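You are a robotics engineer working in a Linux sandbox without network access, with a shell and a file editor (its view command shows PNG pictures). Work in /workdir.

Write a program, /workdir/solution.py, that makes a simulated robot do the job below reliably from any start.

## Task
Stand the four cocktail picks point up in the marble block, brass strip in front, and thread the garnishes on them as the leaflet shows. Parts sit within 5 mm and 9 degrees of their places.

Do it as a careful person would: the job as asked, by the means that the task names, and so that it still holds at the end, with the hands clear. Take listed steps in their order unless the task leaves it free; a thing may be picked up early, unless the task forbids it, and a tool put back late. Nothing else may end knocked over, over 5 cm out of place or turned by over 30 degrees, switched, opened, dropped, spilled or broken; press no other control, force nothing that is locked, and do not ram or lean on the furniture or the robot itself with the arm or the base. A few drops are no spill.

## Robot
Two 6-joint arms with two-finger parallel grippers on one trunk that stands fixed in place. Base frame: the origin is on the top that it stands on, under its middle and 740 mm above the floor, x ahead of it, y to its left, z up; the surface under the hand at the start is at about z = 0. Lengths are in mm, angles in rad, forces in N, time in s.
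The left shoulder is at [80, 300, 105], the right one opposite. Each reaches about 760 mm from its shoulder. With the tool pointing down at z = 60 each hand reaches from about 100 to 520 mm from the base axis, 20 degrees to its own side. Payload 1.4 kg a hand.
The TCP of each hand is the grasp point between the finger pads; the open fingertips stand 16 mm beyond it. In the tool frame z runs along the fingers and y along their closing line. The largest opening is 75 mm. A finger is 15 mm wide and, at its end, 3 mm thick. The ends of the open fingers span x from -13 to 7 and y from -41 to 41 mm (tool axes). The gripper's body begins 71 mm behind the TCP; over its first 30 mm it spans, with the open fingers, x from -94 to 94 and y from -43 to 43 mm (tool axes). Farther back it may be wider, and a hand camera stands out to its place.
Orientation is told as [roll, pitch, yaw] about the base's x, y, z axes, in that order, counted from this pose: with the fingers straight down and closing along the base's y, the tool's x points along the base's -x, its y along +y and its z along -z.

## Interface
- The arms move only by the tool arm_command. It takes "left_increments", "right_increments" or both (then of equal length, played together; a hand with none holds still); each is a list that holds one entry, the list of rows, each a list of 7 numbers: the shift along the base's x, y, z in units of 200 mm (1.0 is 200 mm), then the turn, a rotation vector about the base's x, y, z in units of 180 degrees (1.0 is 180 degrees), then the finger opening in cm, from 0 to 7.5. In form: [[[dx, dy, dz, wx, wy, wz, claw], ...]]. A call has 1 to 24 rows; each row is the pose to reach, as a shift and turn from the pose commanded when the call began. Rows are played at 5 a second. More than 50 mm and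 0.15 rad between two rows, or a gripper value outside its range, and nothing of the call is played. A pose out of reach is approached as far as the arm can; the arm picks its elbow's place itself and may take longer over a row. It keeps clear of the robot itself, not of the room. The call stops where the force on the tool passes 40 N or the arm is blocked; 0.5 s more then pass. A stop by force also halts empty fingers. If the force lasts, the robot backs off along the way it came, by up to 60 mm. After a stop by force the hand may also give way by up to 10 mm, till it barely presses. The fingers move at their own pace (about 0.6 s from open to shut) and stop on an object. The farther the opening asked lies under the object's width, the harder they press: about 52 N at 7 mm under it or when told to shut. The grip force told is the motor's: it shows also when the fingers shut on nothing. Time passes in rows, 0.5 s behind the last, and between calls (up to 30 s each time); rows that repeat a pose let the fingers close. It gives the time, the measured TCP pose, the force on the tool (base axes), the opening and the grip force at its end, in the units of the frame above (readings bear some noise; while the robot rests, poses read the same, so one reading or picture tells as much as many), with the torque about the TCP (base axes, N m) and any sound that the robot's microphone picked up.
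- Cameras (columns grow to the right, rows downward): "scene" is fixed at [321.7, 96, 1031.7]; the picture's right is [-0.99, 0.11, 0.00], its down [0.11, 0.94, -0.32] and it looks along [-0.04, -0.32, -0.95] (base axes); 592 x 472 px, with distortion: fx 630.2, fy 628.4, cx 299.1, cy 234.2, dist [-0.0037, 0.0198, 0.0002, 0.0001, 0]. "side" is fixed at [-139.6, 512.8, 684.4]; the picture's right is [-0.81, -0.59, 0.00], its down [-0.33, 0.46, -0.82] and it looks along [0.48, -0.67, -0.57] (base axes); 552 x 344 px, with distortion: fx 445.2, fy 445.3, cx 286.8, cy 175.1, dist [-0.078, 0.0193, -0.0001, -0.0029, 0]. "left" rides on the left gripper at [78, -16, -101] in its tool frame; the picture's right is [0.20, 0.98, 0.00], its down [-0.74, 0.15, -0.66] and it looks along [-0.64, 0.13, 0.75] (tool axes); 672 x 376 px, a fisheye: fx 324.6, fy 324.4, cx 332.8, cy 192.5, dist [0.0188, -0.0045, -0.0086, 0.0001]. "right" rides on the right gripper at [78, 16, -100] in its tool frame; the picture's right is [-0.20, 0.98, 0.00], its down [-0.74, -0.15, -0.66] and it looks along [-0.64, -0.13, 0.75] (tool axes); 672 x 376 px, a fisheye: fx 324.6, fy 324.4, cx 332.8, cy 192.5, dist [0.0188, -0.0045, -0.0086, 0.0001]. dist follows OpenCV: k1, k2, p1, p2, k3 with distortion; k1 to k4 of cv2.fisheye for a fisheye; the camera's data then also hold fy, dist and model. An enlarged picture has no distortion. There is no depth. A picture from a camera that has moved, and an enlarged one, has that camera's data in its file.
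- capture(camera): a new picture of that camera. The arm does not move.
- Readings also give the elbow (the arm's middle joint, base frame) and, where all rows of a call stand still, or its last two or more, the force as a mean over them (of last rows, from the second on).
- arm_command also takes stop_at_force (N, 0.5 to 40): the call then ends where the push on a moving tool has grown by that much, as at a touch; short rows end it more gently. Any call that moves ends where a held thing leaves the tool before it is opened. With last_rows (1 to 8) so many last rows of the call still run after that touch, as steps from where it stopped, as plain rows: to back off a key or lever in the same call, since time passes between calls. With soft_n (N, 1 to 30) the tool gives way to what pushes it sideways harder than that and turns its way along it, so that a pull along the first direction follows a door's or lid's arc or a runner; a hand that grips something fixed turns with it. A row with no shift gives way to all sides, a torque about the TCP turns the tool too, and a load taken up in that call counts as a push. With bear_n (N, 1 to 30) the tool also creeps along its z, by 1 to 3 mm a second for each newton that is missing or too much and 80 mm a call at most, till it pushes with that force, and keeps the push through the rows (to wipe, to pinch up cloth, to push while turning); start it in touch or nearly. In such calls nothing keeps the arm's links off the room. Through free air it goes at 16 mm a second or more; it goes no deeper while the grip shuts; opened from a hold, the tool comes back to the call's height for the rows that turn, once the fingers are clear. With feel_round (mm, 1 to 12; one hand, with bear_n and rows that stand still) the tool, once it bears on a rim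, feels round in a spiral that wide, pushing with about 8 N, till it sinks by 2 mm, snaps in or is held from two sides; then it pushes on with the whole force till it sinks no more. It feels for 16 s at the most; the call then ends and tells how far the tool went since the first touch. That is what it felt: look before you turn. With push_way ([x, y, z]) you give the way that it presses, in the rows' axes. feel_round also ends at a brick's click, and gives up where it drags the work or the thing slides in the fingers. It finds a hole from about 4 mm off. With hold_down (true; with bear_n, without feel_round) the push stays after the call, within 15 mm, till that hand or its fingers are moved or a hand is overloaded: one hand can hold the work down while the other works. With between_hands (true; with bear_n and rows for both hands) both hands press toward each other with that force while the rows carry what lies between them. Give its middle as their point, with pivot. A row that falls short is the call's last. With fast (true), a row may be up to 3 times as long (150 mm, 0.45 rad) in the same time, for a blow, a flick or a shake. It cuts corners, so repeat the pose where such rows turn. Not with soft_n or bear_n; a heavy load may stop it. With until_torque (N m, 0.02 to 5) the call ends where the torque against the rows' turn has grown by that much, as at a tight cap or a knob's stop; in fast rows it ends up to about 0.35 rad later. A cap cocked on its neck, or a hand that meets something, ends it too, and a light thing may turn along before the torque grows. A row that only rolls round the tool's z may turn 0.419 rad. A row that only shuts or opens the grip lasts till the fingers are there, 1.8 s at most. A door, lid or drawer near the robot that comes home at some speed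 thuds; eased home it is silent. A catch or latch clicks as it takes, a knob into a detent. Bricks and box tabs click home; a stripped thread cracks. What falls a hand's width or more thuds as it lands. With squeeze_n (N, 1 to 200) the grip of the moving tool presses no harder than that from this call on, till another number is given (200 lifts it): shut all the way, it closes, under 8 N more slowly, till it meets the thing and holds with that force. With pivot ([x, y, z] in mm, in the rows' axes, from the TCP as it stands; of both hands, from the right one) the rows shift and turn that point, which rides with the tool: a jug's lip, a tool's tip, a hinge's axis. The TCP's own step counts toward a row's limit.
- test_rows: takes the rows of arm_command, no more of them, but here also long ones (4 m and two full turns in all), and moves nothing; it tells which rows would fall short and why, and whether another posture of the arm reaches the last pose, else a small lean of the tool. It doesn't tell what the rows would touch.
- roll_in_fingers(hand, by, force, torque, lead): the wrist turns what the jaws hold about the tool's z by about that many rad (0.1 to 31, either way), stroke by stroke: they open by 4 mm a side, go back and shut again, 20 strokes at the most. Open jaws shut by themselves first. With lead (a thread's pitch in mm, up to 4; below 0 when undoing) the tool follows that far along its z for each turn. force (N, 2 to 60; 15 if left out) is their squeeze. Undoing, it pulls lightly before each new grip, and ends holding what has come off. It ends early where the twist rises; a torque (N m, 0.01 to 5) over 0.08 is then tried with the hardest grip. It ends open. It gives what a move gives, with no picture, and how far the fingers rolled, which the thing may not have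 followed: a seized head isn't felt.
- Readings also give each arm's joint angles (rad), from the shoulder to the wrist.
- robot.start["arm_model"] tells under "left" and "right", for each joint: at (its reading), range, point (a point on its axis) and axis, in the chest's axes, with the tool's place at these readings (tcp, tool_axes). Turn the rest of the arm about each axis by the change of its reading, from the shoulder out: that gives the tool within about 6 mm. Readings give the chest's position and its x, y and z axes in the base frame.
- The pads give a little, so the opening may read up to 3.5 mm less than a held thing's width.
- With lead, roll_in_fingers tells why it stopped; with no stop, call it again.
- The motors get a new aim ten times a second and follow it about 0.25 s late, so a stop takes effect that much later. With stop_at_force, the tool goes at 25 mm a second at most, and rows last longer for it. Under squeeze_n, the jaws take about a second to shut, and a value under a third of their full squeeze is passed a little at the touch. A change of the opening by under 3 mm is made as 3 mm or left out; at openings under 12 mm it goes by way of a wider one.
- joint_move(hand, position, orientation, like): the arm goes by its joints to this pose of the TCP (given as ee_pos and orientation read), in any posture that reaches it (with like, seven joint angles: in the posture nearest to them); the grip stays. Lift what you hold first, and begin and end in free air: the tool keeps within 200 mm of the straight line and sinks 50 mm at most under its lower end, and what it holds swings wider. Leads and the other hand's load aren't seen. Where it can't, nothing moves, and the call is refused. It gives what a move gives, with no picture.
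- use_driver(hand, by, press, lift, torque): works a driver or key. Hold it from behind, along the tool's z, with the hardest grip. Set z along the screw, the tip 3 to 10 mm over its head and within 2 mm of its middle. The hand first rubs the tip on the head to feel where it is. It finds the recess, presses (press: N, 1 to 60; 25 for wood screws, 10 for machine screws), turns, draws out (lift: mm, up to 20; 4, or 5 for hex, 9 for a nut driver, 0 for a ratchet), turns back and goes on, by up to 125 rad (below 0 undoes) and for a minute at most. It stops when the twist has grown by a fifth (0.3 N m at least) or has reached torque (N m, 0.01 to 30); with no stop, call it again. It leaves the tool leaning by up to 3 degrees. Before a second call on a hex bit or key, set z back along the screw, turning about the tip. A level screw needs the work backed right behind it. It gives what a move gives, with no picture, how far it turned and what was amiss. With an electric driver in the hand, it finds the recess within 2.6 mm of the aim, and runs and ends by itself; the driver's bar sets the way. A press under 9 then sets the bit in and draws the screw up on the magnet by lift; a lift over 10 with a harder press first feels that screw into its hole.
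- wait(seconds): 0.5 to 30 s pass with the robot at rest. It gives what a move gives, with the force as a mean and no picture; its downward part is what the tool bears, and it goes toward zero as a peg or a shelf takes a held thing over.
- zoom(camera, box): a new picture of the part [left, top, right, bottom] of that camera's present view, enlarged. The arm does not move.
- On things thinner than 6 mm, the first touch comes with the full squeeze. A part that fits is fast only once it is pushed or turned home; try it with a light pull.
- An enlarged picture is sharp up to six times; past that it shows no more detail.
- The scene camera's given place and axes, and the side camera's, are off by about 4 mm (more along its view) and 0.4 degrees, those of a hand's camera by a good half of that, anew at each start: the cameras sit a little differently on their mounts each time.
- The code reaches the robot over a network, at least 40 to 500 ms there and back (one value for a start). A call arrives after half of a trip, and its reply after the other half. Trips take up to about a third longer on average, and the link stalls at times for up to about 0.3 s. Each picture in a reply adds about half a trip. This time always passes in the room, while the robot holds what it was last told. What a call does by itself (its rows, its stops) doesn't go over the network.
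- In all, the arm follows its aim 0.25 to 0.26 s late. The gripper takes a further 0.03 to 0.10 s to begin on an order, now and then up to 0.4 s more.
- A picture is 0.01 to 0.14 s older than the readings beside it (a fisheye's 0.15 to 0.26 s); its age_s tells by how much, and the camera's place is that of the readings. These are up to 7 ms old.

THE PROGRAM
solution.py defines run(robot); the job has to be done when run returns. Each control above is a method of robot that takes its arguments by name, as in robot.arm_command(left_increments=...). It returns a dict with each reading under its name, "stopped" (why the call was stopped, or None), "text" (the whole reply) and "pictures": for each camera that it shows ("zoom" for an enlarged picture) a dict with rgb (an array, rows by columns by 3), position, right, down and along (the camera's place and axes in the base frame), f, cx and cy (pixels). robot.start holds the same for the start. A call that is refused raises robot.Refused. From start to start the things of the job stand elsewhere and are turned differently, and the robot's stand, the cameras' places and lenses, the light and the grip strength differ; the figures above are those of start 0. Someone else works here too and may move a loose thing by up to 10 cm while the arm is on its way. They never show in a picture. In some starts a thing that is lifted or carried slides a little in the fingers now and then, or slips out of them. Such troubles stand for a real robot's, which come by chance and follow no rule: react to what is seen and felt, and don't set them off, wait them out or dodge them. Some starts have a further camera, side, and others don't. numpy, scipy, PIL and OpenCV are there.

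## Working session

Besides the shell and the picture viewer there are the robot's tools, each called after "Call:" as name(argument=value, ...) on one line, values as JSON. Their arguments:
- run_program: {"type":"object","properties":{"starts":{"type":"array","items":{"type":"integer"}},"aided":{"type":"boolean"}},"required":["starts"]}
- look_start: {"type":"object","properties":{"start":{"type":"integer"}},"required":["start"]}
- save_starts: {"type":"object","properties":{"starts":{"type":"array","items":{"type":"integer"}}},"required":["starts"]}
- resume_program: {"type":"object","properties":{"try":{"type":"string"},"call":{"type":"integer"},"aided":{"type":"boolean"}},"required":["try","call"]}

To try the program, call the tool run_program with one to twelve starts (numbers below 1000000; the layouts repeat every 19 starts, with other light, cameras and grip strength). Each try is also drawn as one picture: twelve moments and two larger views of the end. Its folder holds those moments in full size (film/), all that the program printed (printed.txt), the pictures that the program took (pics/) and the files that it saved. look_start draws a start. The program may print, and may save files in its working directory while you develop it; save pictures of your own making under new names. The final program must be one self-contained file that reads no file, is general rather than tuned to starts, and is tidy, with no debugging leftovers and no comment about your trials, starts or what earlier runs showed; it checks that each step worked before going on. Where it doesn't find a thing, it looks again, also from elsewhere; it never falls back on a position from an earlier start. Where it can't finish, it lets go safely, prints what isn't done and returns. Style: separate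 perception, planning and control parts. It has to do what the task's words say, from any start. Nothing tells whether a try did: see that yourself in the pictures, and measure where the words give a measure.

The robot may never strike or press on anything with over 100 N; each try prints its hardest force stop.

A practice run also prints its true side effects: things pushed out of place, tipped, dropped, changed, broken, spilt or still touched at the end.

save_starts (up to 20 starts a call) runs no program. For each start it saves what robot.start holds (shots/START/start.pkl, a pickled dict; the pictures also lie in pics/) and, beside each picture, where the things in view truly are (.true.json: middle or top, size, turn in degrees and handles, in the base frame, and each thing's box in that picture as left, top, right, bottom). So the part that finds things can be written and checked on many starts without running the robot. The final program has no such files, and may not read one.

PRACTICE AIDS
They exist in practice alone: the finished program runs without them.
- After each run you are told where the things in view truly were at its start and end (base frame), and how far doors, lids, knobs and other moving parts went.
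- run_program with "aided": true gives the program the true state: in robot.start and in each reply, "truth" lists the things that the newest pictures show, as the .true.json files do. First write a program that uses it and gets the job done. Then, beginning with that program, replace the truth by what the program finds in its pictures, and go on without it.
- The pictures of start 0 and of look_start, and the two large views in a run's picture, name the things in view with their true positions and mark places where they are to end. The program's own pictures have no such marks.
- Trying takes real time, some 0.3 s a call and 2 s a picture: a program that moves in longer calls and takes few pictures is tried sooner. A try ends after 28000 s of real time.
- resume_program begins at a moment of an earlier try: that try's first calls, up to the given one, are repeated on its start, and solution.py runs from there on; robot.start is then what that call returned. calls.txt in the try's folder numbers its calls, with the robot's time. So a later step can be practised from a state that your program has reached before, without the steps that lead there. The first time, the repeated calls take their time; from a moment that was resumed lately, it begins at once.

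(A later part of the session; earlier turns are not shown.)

```bash
cd /workdir && cat src/a_base.py src/b_things.py src/c_camera.py
```

```text
"""Stands four cocktail picks in the marble block and threads the garnishes on them.

The right arm does the work. It first learns its own kinematic errors from its hand camera,
then measures every part before gripping it, in the fingers, and after setting it. The left
hand holds its camera beside the block, so that each fit is seen from two sides.

Parts of this file: geometry, the things of the job, perception, planning, control, the job.
Lengths are in mm and angles in rad.
"""
from collections import namedtuple
from itertools import islice, product

import cv2
import numpy as np
from scipy import sparse
from scipy.sparse.csgraph import connected_components
from scipy.sparse.linalg import spsolve
from scipy.spatial import ConvexHull
from scipy.spatial.transform import Rotation


class Setback(Exception):
    """A step did not work out; it may be tried again."""


# ======================================================================================
# Geometry
# ======================================================================================

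UP = np.array([0.0, 0.0, 1.0])
FINGERS_DOWN = np.diag([-1.0, 1.0, -1.0])
DEG = np.pi / 180


def length(v):
    return np.linalg.norm(v, axis=-1)


def unit(v):
    return v / (length(v)[..., None] + 1e-12)


def skew(v):
    """The matrices that take the cross product with v."""
    return np.cross(np.eye(3), np.asarray(v, float)[..., None, :])


def turn(vector):
    """Rotation matrices from rotation vectors."""
    vector = np.asarray(vector, float)
    angle, k = length(vector)[..., None, None], skew(unit(vector))
    return np.eye(3) + np.sin(angle) * k + (1 - np.cos(angle)) * k @ k


def turn_between(first, second):
    """The rotation vectors, in base axes, that take the first axes to the second."""
    matrix = second @ np.swapaxes(first, -1, -2)
    return Rotation.from_matrix(matrix.reshape(-1, 3, 3)).as_rotvec().reshape(matrix.shape[:-1])


def swing(first, second):
    """The smallest rotation that takes the first direction to the second."""
    axis = np.cross(first, second)
    return turn(unit(axis) * np.arctan2(length(axis), first @ second))


def wrap(angle, period=2 * np.pi):
    return (angle + period / 2) % period - period / 2


def tool_axes(heading, tilt):
    """Tool axes with a level closing line and the fingers tilted toward the heading."""
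    heading, tilt = np.asarray(heading)[..., None], np.asarray(tilt)[..., None]
    return turn(heading * UP) @ turn(tilt * [0, -1, 0]) @ FINGERS_DOWN


class Pose:
    """A place p with axes R (as columns), or an array of them."""

    def __init__(self, p, R=np.eye(3)):
        self.p, self.R = np.asarray(p, float), R

    def __matmul__(self, other):
        return Pose(self.p + (self.R @ other.p[..., None])[..., 0], self.R @ other.R)

    def inverse(self):
        return Pose(-self.p @ self.R, self.R.T)

    def outward(self, points):
        """Points given in this frame, told in the frame around it."""
        return np.asarray(points, float) @ self.R.T + self.p

    def inward(self, points):
        return (np.asarray(points, float) - self.p) @ self.R

    def shifted(self, shift):
        return Pose(self.p + shift, self.R)

    @property
    def axis(self):
        return self.R[..., 2]

    @property
    def yaw(self):
        """The turn about the vertical; for the tool, its heading."""
        return np.arctan2(-self.R[..., 0, 1], self.R[..., 1, 1])


class Solid:
    """The convex hull of some corners."""

    def __init__(self, corners):
        hull = ConvexHull(corners)
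        self.corners = hull.points[hull.vertices]
        self.planes = np.unique(hull.equations.round(4), axis=0)

    def distance(self, points):
        """A lower bound of the distance; below zero inside."""
        return (points @ self.planes[:, :3].T + self.planes[:, 3]).max(-1)

    def hides(self, points, eye, margin):
        """Whether the solid, grown by the margin, lies between the eye and each point."""
        outside = points @ self.planes[:, :3].T + self.planes[:, 3] - margin
        rate = (eye - points) @ self.planes[:, :3].T + 1e-9
        crossing = -outside / rate
        enters = np.where(rate < 0, crossing, 0).max(-1)
        leaves = np.where(rate > 0, crossing, 1).min(-1)
        return np.maximum(enters, 0) < np.minimum(leaves, 1)


def box(xs, ys, zs):
    return Solid(list(product(xs, ys, zs)))


def ring(radius, z, x=0.0, y=0.0, count=48):
    angle = np.arange(count) * 2 * np.pi / count
    return np.c_[x + radius * np.cos(angle), y + radius * np.sin(angle), np.full(count, z)]


def rectangle(half_x, y0, y1, z):
    return np.array([[-half_x, y0, z], [half_x, y0, z], [half_x, y1, z], [-half_x, y1, z]], float)


def turned(profile):
    """A convex solid of revolution from (radius, z) pairs."""
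    return Solid(np.vstack([ring(radius, z) for radius, z in profile]))


def along_loop(loop, spacing):
    """Evenly spaced points on a closed line, with its direction at each."""
    sides = np.roll(loop, -1, axis=0) - loop
    ends = np.cumsum(length(sides))
    count = max(8, int(ends[-1] / spacing))
    way = (np.arange(count) + 0.5) * ends[-1] / count
    side = np.searchsorted(ends, way)
    direction = unit(sides[side])
    return loop[side] + sides[side] - direction * (ends[side] - way)[:, None], direction


class Kinematics:
    """An arm's nominal chain. All methods take arrays of postures or poses, too."""

    JOINTS = [0, 1, 3, 4, 5, 6]

    def __init__(self, start, side):
        model = start["arm_model"][side]
        chest = Pose(start["chest position"], np.array(start["chest axes"], float).T)
        self.home = np.array(model["at"])[self.JOINTS]
        self.low, self.high = np.array(model["range"])[self.JOINTS].T
        self.pivots = chest.outward(np.array(model["point"])[self.JOINTS])
        self.axes = unit(np.array(model["axis"])[self.JOINTS] @ chest.R.T)
        axes = Rotation.from_matrix(np.array(model["tool_axes"]).T).as_matrix()
        self.tool = chest @ Pose(model["tcp"], axes)

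    def chain(self, q):
        """The tool's pose, and a point on each joint's axis and its direction."""
        link = Pose(np.zeros(q.shape[:-1] + (3,)), np.broadcast_to(np.eye(3), q.shape[:-1] + (3, 3)))
        pivots, axes = [], []
        for joint, (pivot, axis) in enumerate(zip(self.pivots, self.axes)):
            pivots.append(link.R @ pivot + link.p)
            axes.append(link.R @ axis)
            R = turn((q[..., joint, None] - self.home[joint]) * axis)
            link = link @ Pose(pivot - R @ pivot, R)
        return link @ self.tool, np.stack(pivots, -2), np.stack(axes, -2)

    def pose(self, q):
        return self.chain(q)[0]

    def solve(self, pose, near=None):
        """The posture for a pose, whatever the joints' ranges; NaN where the arm is too short."""
        wrist = (pose @ Pose(self.tool.inward(self.pivots[5]))).p - self.pivots[0]
        q = np.zeros(wrist.shape[:-1] + (6,)) + (self.home if near is None else near)
        if near is None:
            q[..., 0] = np.arctan2(wrist[..., 1], wrist[..., 0]) * self.axes[0, 2]
        for _ in range(30):
            tool, pivots, axes = self.chain(q)
            miss = np.concatenate([pose.p - tool.p, 200 * turn_between(tool.R, pose.R)], -1)
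            if length(miss).max() < 0.01:
                break
            slope = np.concatenate([np.cross(axes, tool.p[..., None, :] - pivots), 200 * axes], -1)
            normal = slope @ np.swapaxes(slope, -1, -2) + 10 * np.eye(6)
            step = np.linalg.solve(normal, slope @ miss[..., None])[..., 0]
            q = q + step / np.maximum(1, np.abs(step).max(-1, keepdims=True) / 0.35)
        return np.where(length(miss)[..., None] < 0.5, q, np.nan)

    def slack(self, q):
        """How far the tightest joint is from the end of its range."""
        return np.nan_to_num(np.minimum(q - self.low, self.high - q).min(-1), nan=-1.0)


# ======================================================================================
# The things of the job
# ======================================================================================

class Shape:
    """Convex solids and lines drawn on them. The origin is under the middle, z is up."""

    def __init__(self, name, solids, marks=(), spacing=1.5, yaws=None, colour=None, bore=()):
        self.name, self.solids, self.spacing, self.colour = name, solids, spacing, colour
        self.yaws = yaws  # the range of turns in which it is looked for; None if it is round
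        self.lines = marks
        self.marks = [along_loop(mark, min(spacing, 1.2) if np.ptp(mark[:, 0]) < 15 else spacing) for mark in marks]
        self.bore = [along_loop(mark, 0.3) for mark in bore]  # from above, its shadow shows instead of the marks
        self.corners = np.vstack([solid.corners for solid in solids])
        self.height, self.width = self.corners[:, 2].max(), 2 * self.corners[:, 1].max()
        self.radius = length(self.corners[:, :2]).max()
        self.bounds = box(*zip(self.corners.min(0), self.corners.max(0)))
        self.relief = max([0] + [-solids[0].distance(mark).min() for mark in (*marks, *bore)])  # how deep marks are sunk
        self.skin = np.vstack([self.edges(eye)[0] for eye in ring(1000, 500, count=5)])[::3]

    def edges(self, eye):
        """The points and directions of the outlines and marks that show from the eye."""
        facing = swing(UP, unit(UP * self.height / 2 - eye))
        loops = list(self.bore if self.bore and facing[2, 2] < -0.7 else self.marks)
        for solid in self.solids:
            seen = (solid.corners - eye) @ facing
            flat = (1000 * seen[:, :2] / seen[:, 2:]).astype(np.float32)
            outline = cv2.convexHull(flat, returnPoints=False)[:, 0]
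            loops.append(along_loop(solid.corners[outline], self.spacing))
        points, directions = map(np.vstack, zip(*loops))
        shown = ~self.hides(points, eye, -0.25 - self.relief)
        return points[shown], directions[shown]

    def hides(self, points, eye, margin):
        hidden = self.bounds.hides(points, eye, margin)
        hidden[hidden] = np.any([solid.hides(points[hidden], eye, margin) for solid in self.solids], axis=0)
        return hidden

    def squashed(self, width):
        """The shape pressed to this width along its y."""
        scale = [1, min(width / self.width, 1), 1]
        return Shape(self.name, [Solid(solid.corners * scale) for solid in self.solids],
                     [line * scale for line in self.lines], self.spacing, self.yaws, self.colour)


# A thing's doubt is the covariance of its shift and turn, in its own axes.
Thing = namedtuple("Thing", "shape pose doubt", defaults=[0.0])
Colour = namedtuple("Colour", "hues saturations darkest", defaults=[0.0])  # ranges, the hues in degrees


def corners(*things):
    return np.vstack([thing.pose.outward(thing.shape.corners) for thing in things])


def ball(name, radius, height, colour, rim=True, barrel=False):
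    """A ball or a barrel with flat ends, bored along its axis. The rim of the upper end may show."""
    way, bulge = np.linspace(-1, 1, 17), radius - END_RADIUS
    radii = radius - bulge * way ** 2 if barrel else np.sqrt(radius ** 2 - bulge * (radius + END_RADIUS) * way ** 2)
    marks = [ring(MOUTH_RADIUS, height)] + [ring(END_RADIUS, height)] * rim
    return Shape(name, [turned(zip(radii, height / 2 * (1 + way)))], marks, colour=colour, bore=[ring(2.5, height - 1.1)] * rim)


def wheel(name, radius, height, colour):
    """A slice with rings of rind and pith round its bore."""
    marks = [ring(mark, height) for mark in (0.932 * radius, 0.803 * radius, 0.222 * radius, MOUTH_RADIUS)]
    return Shape(name, [turned([(radius, 0), (radius, height)])], marks, 2.0, colour=colour)


def cube(name, side, height, colour):
    half = side / 2
    marks = [rectangle(half, -half, half, height), ring(3.15, height)]
    return Shape(name, [box((-half, half), (-half, half), (0, height))], marks, yaws=(-45 * DEG, 45 * DEG), colour=colour)


MOUTH_RADIUS, END_RADIUS = 3.75, 6.1
CHERRY = ball("cherry", 11.35, 19.4, Colour((-35, 14), (0.25, 1)), rim=False)
OLIVE = ball("olive", 10.0, 24.3, Colour((48, 100), (0.3, 1)), barrel=True)
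ONION = ball("pearl onion", 10.5, 17.3, Colour((-180, 180), (0, 0.27), 0.45))
ORANGE = wheel("orange wheel", 25.0, 8.0, Colour((8, 48), (0.25, 1)))
LIME = wheel("lime wheel", 21.0, 8.0, Colour((58, 140), (0.2, 1)))
GINGER = cube("candied ginger", 18.0, 12.8, Colour((14, 39), (0.35, 1)))
PINEAPPLE = cube("pineapple cube", 20.0, 18.0, Colour((39, 65), (0.3, 1)))
GARNISHES = (ORANGE, LIME, CHERRY, OLIVE, PINEAPPLE, GINGER, ONION)

COLLAR_TOP, PICK_LENGTH, SHAFT_RADIUS = 44.0, 118.0, 1.6
PIVOT_HEIGHT = 12.0  # a pick has play in its hole and leans about this point
SHAFT = turned([(SHAFT_RADIUS, 40), (SHAFT_RADIUS, 112), (0.3, PICK_LENGTH)])
PICK = Shape("pick", [turned([(3.0, 0), (4.0, 1), (4.0, 38)]),
                      turned([(6, 35), (7, 36), (7, 43), (6, COLLAR_TOP)]), SHAFT])

# The leaflet: the block's seats from left to right with the brass strip in front, each from the bottom up.
RECIPE = ((PICK, CHERRY, ORANGE, CHERRY), (PICK, GINGER, LIME, CHERRY),
          (PICK, OLIVE, ONION, OLIVE), (PICK, PINEAPPLE, ORANGE, CHERRY))

BLOCK_TOP = 34.0
BLOCK_SEATS = np.array([[x, 8.0, 9.0] for x in (-93, -31, 31, 93)])  # where the picks' feet stand
BLOCK = Shape("marble block", [box((-127.5, 127.5), (-35, 35), (0, BLOCK_TOP))],
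              [rectangle(110, -31, -23, BLOCK_TOP + 0.3), rectangle(110, 13, 21, -35.3)[:, [0, 2, 1]]]
              + [ring(4.5, BLOCK_TOP - 1.0, x, y) for x, y, _ in BLOCK_SEATS], 4.0, (-135 * DEG, -45 * DEG))

HOLDER_SEATS = np.array([[x, 0.0, 5.0] for x in (-67.5, -22.5, 22.5, 67.5)])
HOLDER = Shape("pick holder", [box((-87.5, 87.5), (-23, 23), (0, 26))],
               [rectangle(87.5, -23, 23, 26)] + [ring(5.7, 26, x, y) for x, y, _ in HOLDER_SEATS], 4.0, (0, np.pi),
               Colour((15, 50), (0.2, 1)))

TRAY_FLOOR = 4.0
TRAY = Shape("tray", [box(xs, ys, (TRAY_FLOOR, 9)) for side in (-1, 1) for xs, ys in
                      (((-136, 136), (85.5 * side, 90 * side)), ((140.5 * side, 145 * side), (-81, 81)))],
             spacing=4.0, yaws=(0, np.pi))  # its rim


def finger(side):
    """A finger with its carrier, in the tool's frame when shut."""
    sections = [((-4.5, 4.2), 3, 16), ((-30, 7), 8, -10), ((-62, 7), 19, -40), ((-94, 7), 23, -50), ((-94, 7), 25, -62)]
    corners = [list(product(xs, (0, side * thickness), (z,))) for xs, thickness, z in sections]
    solids = [Solid(lower + upper) for lower, upper in zip(corners, corners[1:])]
    return Shape("finger", solids + [box((-94, 7), (-side * 40, side * 26), (-71, -61))])


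FINGERS = {side: finger(side) for side in (-1, 1)}
FINGER_CORNER = np.array([4.2, 0.0, 16.0])  # the lowest point of the tilted fingers
HAND_BODY = Shape("hand", [box((-94, 8), (-44, 44), (-90, -71)), box((-100, -12), (-32, 32), (-200, -90))])
HAND_CAMERA = Shape("camera", [Solid([(x, y, z) for y in (-1, 35) for x, z in
                                      ((66, -109), (89, -88), (106, -107), (83, -129))]),
                               Solid([(x, y + dy, z + dz) for x, y, z in ((-14, 4, -126), (80, 16, -110))
                                      for dy, dz in product((-6, 6), repeat=2)])])


def hand_things(tool, opening):
    """The fingers and the gripper's body as things."""
    fingers = [Thing(shape, tool @ Pose([0, side * opening / 2, 0])) for side, shape in FINGERS.items()]
    return fingers + [Thing(HAND_BODY, tool)]


# ======================================================================================
# Perception: cameras and the arm's calibration
# ======================================================================================

FAINT_EDGE = 3.0  # grey levels


def camera_pose(picture):
    axes = np.array([picture["right"], picture["down"], picture["along"]]).T
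    return Pose(picture["position"], Rotation.from_matrix(axes).as_matrix())


class View:
    """A picture with its lens and the camera's pose."""

    OPPONENT_COLOURS = np.array([[0.33, 0.34, 0.33], [1, -1, 0], [0.4, 0.4, -0.8]], np.float32)

    def __init__(self, picture, pose=None):
        self.rgb = picture["rgb"]
        self.pose = pose or camera_pose(picture)
        self.size = np.array(self.rgb.shape[1::-1])
        self.focal = np.array([picture["f"], picture.get("fy", picture["f"])])
        self.centre = np.array([picture["cx"], picture["cy"]])
        self.model, self.dist = picture.get("model"), picture.get("dist")
        brightness = self.rgb[::8, ::8].mean(-1)
        self.white = 1 + np.median(self.rgb[::8, ::8][brightness >= np.median(brightness)], axis=0)
        self.screens = []  # the things that may stand in the way of the view
        self._slopes = {}

    @property
    def tones(self):
        return cv2.transform(self.rgb.astype(np.float32), self.OPPONENT_COLOURS)

    def _distort(self, x):
        r2 = np.minimum((x * x).sum(-1, keepdims=True), 100) + 1e-12
        if self.model == "fisheye":
            angle = np.arctan(np.sqrt(r2))
            return x * angle / np.sqrt(r2) * np.polyval([*self.dist[::-1], 1], angle ** 2)
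        if self.dist is None:
            return x
        k1, k2, p1, p2, k3 = self.dist
        r2, p = np.minimum(r2, 2), np.array([p2, p1])
        return x * (np.polyval([k3, k2, k1, 1], r2) + 2 * (x @ p)[..., None]) + r2 * p

    def lens(self, local):
        """The pixels of points given in the camera's frame."""
        return self._distort(local[..., :2] / np.maximum(local[..., 2:], 1e-3)) * self.focal + self.centre

    def project(self, points):
        return self.lens(self.pose.inward(points))

    def rays(self, pixels):
        """Unit directions in the camera's frame."""
        wanted = (pixels - self.centre) / self.focal
        x = wanted.copy()
        for _ in range(40):
            x *= (length(wanted) / (length(self._distort(x)) + 1e-12))[..., None]
        return unit(np.concatenate([x, np.ones_like(x[..., :1])], -1))

    def shows(self, points, margin=0.7, others=()):
        """Which points lie in the picture and behind nothing."""
        pixels = self.project(points)
        shown = ((pixels > 3) & (pixels < self.size - 4)).all(-1) & (unit(points - self.pose.p) @ self.pose.axis > 0.52)
        for thing in (*self.screens, *others):
            shown[shown] = ~thing.shape.hides(thing.pose.inward(points[shown]), thing.pose.inward(self.pose.p), margin)
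        return shown

    def slopes(self, blur):
        """The slope field at about this blur."""
        blur = max(0.8, round(2 * blur) / 2)
        if blur not in self._slopes:
            self._slopes[blur] = slope_field(self.tones, blur)
        return self._slopes[blur]

    def scale(self, point):
        """Pixels per mm at a point."""
        across = unit(np.cross(point - self.pose.p, self.pose.R[:, 1]))
        return length(self.project(point + across) - self.project(point))


def sample(image, pixels):
    """The image's values at a two-dimensional array of pixels."""
    return cv2.remap(image, pixels.astype(np.float32), None, cv2.INTER_LINEAR, borderMode=cv2.BORDER_REPLICATE)


def slope_field(tones, blur):
    """The squared slope of the tones: its size, and its direction as a vector at twice the angle."""
    smooth = cv2.GaussianBlur(tones, (0, 0), blur)
    x, y = (cv2.Scharr(smooth, -1, *order, scale=np.hypot(blur, 1) / 32) for order in ((1, 0), (0, 1)))
    total = np.ones((1, 3), np.float32)
    return np.dstack([cv2.transform(part, total) for part in (x * x + y * y, x * x - y * y, 2 * x * y)])


def doubled(directions):
    """Unit vectors at twice the angle of the normals to these directions."""
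    x, y = np.moveaxis(unit(directions[..., :2]), -1, 0)
    return np.stack([y * y - x * x, -2 * x * y], -1)


def edge_strength(slopes):
    """Slopes scaled so that any distinct edge counts as one, whatever its contrast."""
    return slopes[..., 1:] / (slopes[..., :1] + FAINT_EDGE ** 2)


class Calibration:
    """How the true joints and the hand camera's mount differ from what is read.

    Each joint has an offset, a gain error, a sag under the hand's weight and some play.
    They are found by a bundle adjustment over features that several hand pictures show.
    """

    PLAY = 0.0027  # the motor's way across half of a joint's play
    SPREAD = np.r_[[0.002, 0.03, 0.03, 0.04, 0.04, 0.08], [0.005] * 6, [0.02] * 6,
                   [0.003, 0.0003, 0.0003, 0.0003, 0.0015, 0.001], [2.5] * 3, [0.005] * 3]
    JITTER = np.array([0.0012, 0.0004, 0.0005, 0.0006, 0.0008, 0.0006])  # left over at any one posture
    PIXEL_NOISE = 0.001  # rad

    def __init__(self, kinematics, mount):
        self.kinematics, self.nominal_mount = kinematics, mount
        self.errors = np.zeros(len(self.SPREAD))
        self.shots, self.matches = [], []
        self.landmarks = np.zeros((0, 3))  # the places of the features that fit well

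    def _causes(self, q, play):
        """What each of a joint's four errors is multiplied by."""
        tool, pivots, axes = self.kinematics.chain(q)
        weight = (tool @ Pose([-44, 0, -130])).p[..., None, :]
        lever = (axes * np.cross(UP, weight - pivots)).sum(-1) / 400
        return np.stack([np.ones_like(q), q - self.kinematics.home, lever, play + 0 * q], -2)

    def _deviation(self, q, play):
        return (self._causes(q, play) * self.errors[:24].reshape(4, 6)).sum(-2)

    def joints(self, motors, play=0.0):
        return motors + self._deviation(motors, play)

    def motors(self, joints):
        return joints - self._deviation(joints - self._deviation(joints, 0.0), 0.0)

    @property
    def mount(self):
        """The camera's pose in the tool's frame."""
        return Pose(self.nominal_mount.p + self.errors[24:27], turn(self.errors[27:]) @ self.nominal_mount.R)

    def add(self, view, motors, play):
        """Takes in a hand picture and matches its features with those of the earlier ones."""
        sift = cv2.SIFT_create(1500, contrastThreshold=0.015, enable_precise_upscale=True)
        spots, looks = sift.detectAndCompute(cv2.cvtColor(view.rgb, cv2.COLOR_RGB2GRAY), None)
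        if len(spots) < 20:
            return
        rays = view.rays(np.array([spot.pt for spot in spots]))
        looks = np.sqrt(looks / looks.sum(1, keepdims=True))
        first = sum(len(shot["rays"]) for shot in self.shots)
        for shot in self.shots:
            unlike = 1 - looks @ shot["looks"].T
            best, second = np.partition(unlike, 1, axis=1)[:, :2].T
            partner = unlike.argmin(1)
            mutual = unlike.argmin(0)[partner] == np.arange(len(rays))
            on_hand = length(rays - shot["rays"][partner]) < 0.01
            good = np.flatnonzero((best < 0.55 * second) & mutual & ~on_hand)
            self.matches.append(np.c_[first + good, shot["first"] + partner[good]])
        self.shots.append(dict(rays=rays, looks=looks, first=first, motors=motors, play=play))

    def adjust(self):
        """Fits the errors to all pictures so far; returns how many sightings agree with the fit."""
        motors, play = (np.array([shot[key] for shot in self.shots]) for key in ("motors", "play"))
        jitter = np.zeros_like(motors)
        for gate in (0.1, 0.02, 0.006):
            cameras = self.kinematics.pose(self.joints(motors, play) + jitter) @ self.mount
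            shot, ray, point, places = self._tracks(cameras, gate)
            if len(places) < 20:
                return 0
            for _ in range(5):
                misses = self._improve(motors, play, jitter, shot, ray, point, places)
        agrees = misses < 2 * self.PIXEL_NOISE
        self.landmarks = places[np.bincount(point, agrees) > 3]
        return int(agrees.sum())

    def _tracks(self, cameras, gate):
        """Joins the matches into points; gives each sighting's shot, ray and point, and the points."""
        ray = np.vstack([shot["rays"] for shot in self.shots])
        shot = np.repeat(np.arange(len(self.shots)), [len(shot["rays"]) for shot in self.shots])
        eye, way = cameras.p[shot], np.einsum("nij,nj->ni", cameras.R[shot], ray)
        a, b = np.vstack(self.matches).T
        meet = np.abs((unit(np.cross(eye[a] - eye[b], way[b])) * way[a]).sum(1)) < gate
        links = sparse.coo_matrix((np.ones(meet.sum()), (a[meet], b[meet])), (len(ray),) * 2)
        count, point = connected_components(links, directed=False)
        across = np.eye(3) - way[:, :, None] * way[:, None, :]
        normal, pull, worst = np.zeros((count, 3, 3)), np.zeros((count, 3, 1)), np.zeros(count)
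        np.add.at(normal, point, across)
        np.add.at(pull, point, across @ eye[:, :, None])
        places = np.linalg.solve(normal + 1e-9 * np.eye(3), pull)[..., 0]
        np.maximum.at(worst, point, length(unit(places[point] - eye) - way))
        good = (np.bincount(point) > 2) & (np.linalg.eigvalsh(normal)[:, 0] > 0.01) & (worst < 1.5 * gate)
        used = good[point]
        return shot[used], ray[used], (np.cumsum(good) - 1)[point[used]], places[good]

    def _improve(self, motors, play, jitter, shot, ray, point, places):
        """One Gauss-Newton step on the errors, the jitter and the places, all changed in place."""
        tools, pivots, axes = self.kinematics.chain(self.joints(motors, play) + jitter)
        cameras = tools @ self.mount
        way, sight = np.einsum("nij,nj->ni", cameras.R[shot], ray), places[point] - cameras.p[shot]
        miss = unit(sight) - way
        usual = max(1.5 * self.PIXEL_NOISE, 2 * np.median(length(miss)))
        weight = 1.5 / np.hypot(usual, length(miss))

        by_place = (np.eye(3) - unit(sight)[:, :, None] * unit(sight)[:, None, :]) / length(sight)[:, None, None]
        sweep = np.cross(axes, cameras.p[:, None] - pivots)
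        by_joint = skew(way) @ axes[shot].swapaxes(1, 2) - by_place @ sweep[shot].swapaxes(1, 2)
        by_error = (by_joint[:, :, None] * self._causes(motors, play)[shot, None]).reshape(-1, 3, 24)
        slopes = np.concatenate([by_error, -by_place @ tools.R[shot], skew(way) @ tools.R[shot],
                                 by_joint, by_place], 2) * weight[:, None, None]
        shared, own = len(self.errors), len(self.errors) + jitter.size
        columns = np.c_[np.tile(np.arange(shared), (len(shot), 1)), shared + 6 * shot[:, None] + np.arange(6),
                        own + 3 * point[:, None] + np.arange(3)].repeat(3, axis=0)
        slope = sparse.csr_matrix((slopes.ravel(), columns.ravel(), np.arange(len(columns) + 1) * columns.shape[1]))
        prior = np.r_[self.SPREAD, np.tile(self.JITTER, len(motors)), np.full(places.size, 1e3)] ** -2
        pull = slope.T @ (miss * weight[:, None]).ravel()
        pull[:own] += prior[:own] * np.r_[self.errors, jitter.ravel()]
        step = spsolve((slope.T @ slope + sparse.diags(prior)).tocsc(), -pull)
        self.errors += step[:shared]
        jitter += step[shared:own].reshape(-1, 6)
        places += step[own:].reshape(-1, 3)
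        return length(miss)
```

```bash
cd /workdir && cat src/d_find.py src/e_eye.py
```

```text
# ======================================================================================
# Perception: finding and measuring things
# ======================================================================================

SEEN, GLIMPSED = 0.42, 0.24  # the share of a thing's edges that must show: anywhere, and in a seat


def loosened(thing, level, height, yaw=0.0, lean=0.0):
    """The thing with more doubt about its pose."""
    spread = np.kron(np.eye(2), thing.pose.R.T) * [level, level, height, lean, lean, yaw * bool(thing.shape.yaws)]
    spread[:3, 3:] = skew(min(thing.shape.height / 2, PIVOT_HEIGHT) * UP) @ spread[3:, 3:]
    return thing._replace(doubt=thing.doubt + spread @ spread.T)


def as_gripped(thing, tool, opening):
    """The thing in the tool's frame, once the fingers have centred it, squared it up and squashed it."""
    pose = tool.inverse() @ thing.pose
    axes, middle = swing(pose.R[:, 1], np.array([0.0, 1.0, 0.0])) @ pose.R, thing.shape.height / 2 * UP
    shape = thing.shape if thing.shape is PICK else thing.shape.squashed(opening + 1.1)
    doubt = np.diag([0.6, 0.8, 0.4, 0.015, 0.015, 0.015 * bool(shape.yaws)]) ** 2
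    return Thing(shape, Pose(pose.outward(middle) * [1, 0, 1] - axes @ middle, axes), doubt)


def slid(thing, shift, lean):
    """The held thing with doubt about how it has slid and turned between the fingers."""
    spread = np.diag([shift, 0.1 * shift, shift, 0.1 * lean, lean, 0.1 * lean * bool(thing.shape.yaws)])
    spread[:3, 3:] = skew(thing.shape.height / 2 * UP) @ spread[3:, 3:]
    return thing._replace(doubt=thing.doubt + spread @ spread.T)


def nudged(pose, change):
    return pose @ Pose(change[..., :3], turn(change[..., 3:]))


def shown_edges(shape, pose, view, others):
    """The points and directions, in the shape's frame, of those of its edges that the view shows."""
    points, directions = shape.edges(pose.inward(view.pose.p))
    shown = view.shows(pose.outward(points), others=others)
    return points[shown], directions[shown]


def likely_changes(thing, views, others, freedom, count):
    """Tries poses within the thing's doubt; gives the best few, as multiples of the freedom."""
    outlines = []
    for view in views:
        points, directions = shown_edges(thing.shape, thing.pose, view, others)
        if len(points) > 5:
            every = 1 + len(points) // 100
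            points, ends = points[::every], (points + directions)[::every]
            normals = doubled(view.project(thing.pose.outward(ends)) - view.project(thing.pose.outward(points)))
            outlines.append((view, points, normals, view.slopes(0.5 * view.scale(thing.pose.p))))

    def merits(changes):
        poses, total = nudged(thing.pose, changes @ freedom.T), 0.0
        for view, points, normals, slopes in outlines:
            pixels = view.project(points @ poses.R.swapaxes(1, 2) + poses.p[:, None])
            total += (edge_strength(sample(slopes, pixels)) * normals).sum((1, 2))
        return total / max(1, sum(len(outline[1]) for outline in outlines)) - 0.01 * length(changes) ** 2

    scatter = np.random.default_rng(0).normal(size=(max(1500, 500 * count), 6))
    felt = length(freedom[:3].T) + length(freedom[3:].T) * length(thing.shape.bounds.corners).max()
    changes = 1.3 * scatter * (felt > 0.3)
    merit, best = np.concatenate([merits(batch) for batch in np.split(changes, len(changes) // 500)]), []
    while len(best) < count and merit.max() > -1:
        top = changes[merit.argmax()]
        near = top + scatter[:150] * (felt > 0.3) / np.maximum(1.5 * felt, 2)
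        best.append(near[merits(near).argmax()])
        merit[length((changes - top) * felt) < 2] = -1
    return best


def edge_misses(shape, pose, view, others, reach):
    """For each shown edge point: the way to the picture's edge, its trust, and its slope by the pose."""
    points, directions = shown_edges(shape, pose, view, others)
    if len(points) == 0:
        return np.zeros(0), np.zeros(0), np.zeros((0, 6))
    scale, pixels = view.scale(pose.outward(points.mean(0))), view.project(pose.outward(points))
    by_shift = (view.project(pose.outward(points[:, None] + 0.1 * np.eye(3))) - pixels[:, None]) / 0.1
    along = unit(np.einsum("ni,nij->nj", directions, by_shift))
    normals = along[:, ::-1] * [1, -1]
    reach = max(reach * scale, 0.8)
    steps = np.arange(-int(2.5 * reach) - 1, int(2.5 * reach) + 2)
    slopes = sample(view.slopes(0.15 * scale), pixels[:, None] + steps[:, None] * normals[:, None])
    steep = np.sqrt(slopes[..., 0])
    before, here, after = steep[:, :-2], steep[:, 1:-1], steep[:, 2:]
    ways = steps[1:-1] + (after - before) / np.maximum(2 * (2 * here - before - after), 1e-3)
    strength = (edge_strength(slopes[:, 1:-1]) * doubled(along)[:, None]).sum(-1).clip(0)
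    trust = strength * (here > np.maximum(before, after)) * np.exp(-0.5 * (ways / reach) ** 2)
    chosen = np.arange(len(points)), (trust * np.sqrt(here)).argmax(1)
    push = np.einsum("nij,nj->ni", by_shift, normals) / scale
    return ways[chosen] / scale, trust[chosen], np.c_[push, np.cross(points, push)]


def measure(thing, views, others=(), guesses=3):
    """Fits the thing's edges to the views. Gives the thing, and the share of its edges that were seen."""
    variances, directions = np.linalg.eigh(thing.doubt)
    freedom, fits = directions * np.sqrt(variances.clip(0)), []
    for change in likely_changes(thing, views, others, freedom, 1 if len(views) > 2 else guesses):
        for reach in (1.0, 0.7, 0.5, 0.35, 0.35):
            pose = nudged(thing.pose, freedom @ change)
            normal, pull, trusts = np.eye(6), -change, []
            for view in views:
                ways, trust, slope = edge_misses(thing.shape, pose, view, others, reach)
                noise = np.hypot(0.08, 0.25 / view.scale(pose.p))
                weighted = (slope @ freedom).T * trust / (max(len(trust), 40) * noise ** 2)
                normal, pull = normal + weighted @ slope @ freedom, pull + weighted @ ways
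                trusts.extend(trust)
            change = change + np.linalg.solve(normal, pull)
        support = sum(trusts) / max(len(trusts), 15)
        fitted = Thing(thing.shape, nudged(thing.pose, freedom @ change), freedom @ np.linalg.solve(normal, freedom.T))
        fits.append((support - 0.005 * change @ change, fitted, support))
    return max(fits, key=lambda fit: fit[0])[1:]


def measured(thing, view, others):
    thing, support = measure(thing, [view], others)
    if support < SEEN:
        raise Setback(f"the {thing.shape.name} is not seen where it should be")
    return thing


def triangulated(thing, near, side, others):
    """The thing as the near view shows it, at the distance that the side view tells, if that shows it."""
    ranged, support = measure(loosened(thing, 0, 1.5), [side], [*others, *near.screens])
    return measured(loosened(ranged, 0, 1.5) if support > SEEN else thing, near, others)


def colour_of(thing, views):
    """The thing's hue, saturation and brightness, against the white of each picture."""
    middle, colours = thing.shape.height / 2 * UP, []
    for view in views:
        rim, _ = thing.shape.edges(thing.pose.inward(view.pose.p))
        spots = thing.pose.outward(middle + (rim - middle) * np.array([0.5, 0.65, 0.8])[:, None, None])
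        colours.extend(sample(view.rgb, view.project(spots)).reshape(-1, 3) / view.white)
    return cv2.cvtColor(np.median(colours, axis=0).astype(np.float32)[None, None], cv2.COLOR_RGB2HSV)[0, 0]


def has_its_colour(thing, views):
    if thing.shape.colour is None:
        return True
    hue, saturation, brightness = colour_of(thing, views)
    (low, high), (palest, fullest), darkest = thing.shape.colour
    return (hue - low) % 360 <= high - low and palest <= saturation <= fullest and brightness >= darkest


def overlaps(thing, others):
    middle = thing.pose.outward(thing.shape.height / 2 * UP)
    return any(solid.distance(other.pose.inward(middle)) < 4 for other in others for solid in other.shape.solids)


class Survey:
    """Finds things anywhere on the table, by their edges in top views made from many pictures."""

    STEP, COARSE = 1.25, 8  # mm a cell; cells between the points that are projected exactly
    CORNER, CELLS = np.array([60.0, -640.0]), (56 * 8, 80 * 8)

    def __init__(self, views):
        self.views, self._levels = views, {}
        coarse = np.stack(np.meshgrid(*(np.arange(n // self.COARSE) for n in self.CELLS)), -1)
        self.grid = self.CORNER + ((coarse + 0.5) * self.COARSE - 0.5) * self.STEP

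    @staticmethod
    def sharpness(view, points):
        """How well the view shows level detail at these points."""
        sight = view.pose.p - points
        return view.shows(points, margin=3.0) * (200 * sight[..., 2] / length(sight) ** 2) ** 2

    def best_views(self, point, count=6):
        sharpness = np.array([self.sharpness(view, point[None])[0] for view in self.views])
        return [self.views[index] for index in np.argsort(-sharpness)[:count] if sharpness[index] > 0]

    def level(self, z):
        """The edges at this height, as a mean over the views."""
        if z not in self._levels:
            points, total, weights = np.insert(self.grid, 2, z, axis=-1), 0.0, 0.05
            for view in self.views:
                weight = cv2.resize(self.sharpness(view, points).astype(np.float32), self.CELLS)[..., None]
                top_view = sample(view.tones, cv2.resize(view.project(points), self.CELLS))
                total, weights = total + weight * edge_strength(slope_field(top_view, 0.9)), weights + weight
            self._levels[z] = total / weights
        return self._levels[z]

    def guesses(self, shape, z):
        """Poses at which the edges of the shape's top match, the best first."""
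        points, directions = shape.edges(1e4 * UP)
        top = points[:, 2] > shape.height - 12.5
        points, directions, heights = points[top], directions[top], 3 * np.round((z + points[top, 2]) / 3)
        yaws = np.arange(*shape.yaws, 4 / shape.radius) if shape.yaws else [0.0]
        half, score, best_yaw = int(shape.radius / self.STEP) + 2, 0.0, 0.0
        for yaw in yaws:
            R, match = turn(yaw * UP), 0.0
            columns, rows = np.round((points @ R.T)[:, :2] / self.STEP).astype(int).T + half
            for height in np.unique(heights):
                pattern = np.zeros((2 * half + 1, 2 * half + 1, 2), np.float32)
                np.add.at(pattern, (rows, columns), doubled(directions @ R.T) * (heights == height)[:, None])
                match += sum(cv2.filter2D(self.level(height)[..., k], -1, pattern[..., k] / len(points),
                                          borderType=cv2.BORDER_CONSTANT) for k in (0, 1))
            score, best_yaw = np.maximum(score, match), np.where(match > score, yaw, best_yaw)
        while score.max() > 0.1:
            _, _, _, cell = cv2.minMaxLoc(score)
            yield Pose([*(self.CORNER + self.STEP * np.array(cell)), z], turn(best_yaw[cell[::-1]] * UP))
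            cv2.circle(score, cell, 8, 0, -1)

    def check(self, thing, known):
        """Measures a thing that may stand at a known place."""
        views = self.best_views(thing.pose.outward(min(thing.shape.height, COLLAR_TOP) * UP))
        if not views or not has_its_colour(thing, views):
            return thing, 0.0
        return measure(loosened(thing, 1.5, 1.5, 0.05, 0.04), views, known)

    def find(self, shape, z, count=1, known=()):
        """Up to so many things of this shape that stand at this height, the surest first."""
        fits = []
        for pose in islice(self.guesses(shape, z), 60):
            taken = [*known, *(thing for thing, support in fits if support > 0.6)]
            views = self.best_views(pose.outward(shape.height * UP))
            thing = loosened(Thing(shape, pose), 2.0, 2.5, 2 / shape.radius)
            if len(views) > 1 and not overlaps(thing, taken) and has_its_colour(thing, views):
                fits.append(measure(thing, views, known))
            if len(fits) > count + 2:
                break
        found = []
        for thing, support in sorted(fits, key=lambda fit: -fit[1]):
            if support > SEEN and not overlaps(thing, found):
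                found.append(thing)
        return found[:count]


class Scene:
    """Where the things of the job were last seen."""

    def __init__(self):
        self.block = self.holder = self.tray = None
        self.loose, self.stacks = [], [[] for _ in RECIPE]

    def things(self, without=None):
        things = [self.block, self.holder, self.tray, *self.loose, *sum(self.stacks, [])]
        return [thing for thing in things if thing is not None and thing is not without]

    def missing(self):
        """The seats and shapes that are still to be set, in the leaflet's order."""
        return [(seat, shapes[layer]) for layer in range(len(RECIPE[0])) for seat, shapes in enumerate(RECIPE)
                if layer >= len(self.stacks[seat])]

    def hole(self, seat):
        return self.block.pose.outward([*BLOCK_SEATS[seat, :2], BLOCK_TOP])

    def seated_pick(self, seat):
        return Thing(PICK, self.block.pose @ Pose(BLOCK_SEATS[seat]))

    def goal(self, seat):
        """The place of the next part at this seat of the block."""
        height = sum(COLLAR_TOP if thing.shape is PICK else thing.shape.height for thing in self.stacks[seat])
        return self.block.pose @ Pose(BLOCK_SEATS[seat] + height * UP)

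    def mouth(self, seat):
        """Where the next part's foot enters: the top of the hole, or the pick's point."""
        stack = self.stacks[seat]
        return stack[0].pose.outward(PICK_LENGTH * UP) if stack else self.hole(seat)

    def take_in(self, survey):
        """Finds everything anew."""
        blocks = survey.find(BLOCK, 0.0)
        if not blocks:
            raise Setback("the marble block is not seen")
        self.block, self.loose, table = blocks[0], [], blocks[0].pose.p[2]
        self.holder = next(iter(survey.find(HOLDER, table, 1, blocks)), None)
        counts, self.stacks = [len(stack) for stack in self.stacks], [[] for _ in RECIPE]
        for seat, (shapes, count) in enumerate(zip(RECIPE, counts)):
            for layer, shape in enumerate(shapes[:count + 1]):
                thing, support = survey.check(Thing(shape, self.goal(seat)), self.things())
                if layer < count or support > GLIMPSED:
                    self.stacks[seat].append(thing)
        if self.holder is not None:
            table = self.holder.pose.p[2]
            picks = [survey.check(Thing(PICK, Pose(seat)), self.things()) for seat in self.holder.pose.outward(HOLDER_SEATS)]
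            self.loose += [pick for pick, support in picks if support > GLIMPSED]
        for pose in islice(survey.guesses(TRAY, table), 1):
            self.tray, _ = survey.check(Thing(TRAY, pose), blocks)
        wanted = [shape for _, shape in self.missing()]
        for shape in GARNISHES:
            if shape in wanted:
                self.loose += survey.find(shape, table + TRAY_FLOOR, wanted.count(shape), self.things())


class Eye:
    """A hand's camera."""

    def __init__(self, robot, arm):
        self.robot, self.arm, self.calibration = robot, arm, arm.calibration
        self.lens = View(robot.start["pictures"][arm.side])

    def look(self, points=None):
        """A picture from where the hand stands, enlarged on the points if any are given."""
        if points is None:
            picture = self.robot.capture(camera=self.arm.side)["pictures"][self.arm.side]
        else:
            picture = self.robot.zoom(camera=self.arm.side, box=self._box(points))["pictures"]["zoom"]
        view = View(picture)
        view.motors, view.play, view.opening = self.arm.motors, self.arm.play, self.arm.opening
        self.locate(view)
        return view

    def locate(self, view):
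        """Sets the view's pose by the present calibration."""
        view.tool = self.calibration.kinematics.pose(self.calibration.joints(view.motors, view.play))
        view.pose, view.screens = view.tool @ self.calibration.mount, hand_things(view.tool, view.opening)

    def orient(self, view, landmark, others, shift, angle, guesses=3):
        """Corrects the camera's pose, for this view and the next ones, by a thing whose place is known."""
        spread = np.diag([shift] * 3 + [angle] * 3)
        spread[:3, 3:] = angle * skew(landmark.pose.inward(view.pose.p))
        seen, _ = measure(landmark._replace(doubt=spread @ spread.T), [view], others, guesses)
        self.calibration.nominal_mount = view.tool.inverse() @ landmark.pose @ seen.pose.inverse() @ view.pose
        self.locate(view)

    def _box(self, points):
        self.lens.pose = self.arm.tool @ self.calibration.mount
        pixels = self.lens.project(points).clip(0, self.lens.size)
        half = np.clip(np.ptp(pixels, axis=0).max() / 2 + 20, 56, self.lens.size.min() // 2 - 1)
        middle = np.clip((pixels.min(0) + pixels.max(0)) / 2, half, self.lens.size - half)
        return [int(round(edge)) for edge in (*(middle - half), *(middle + half))]
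```

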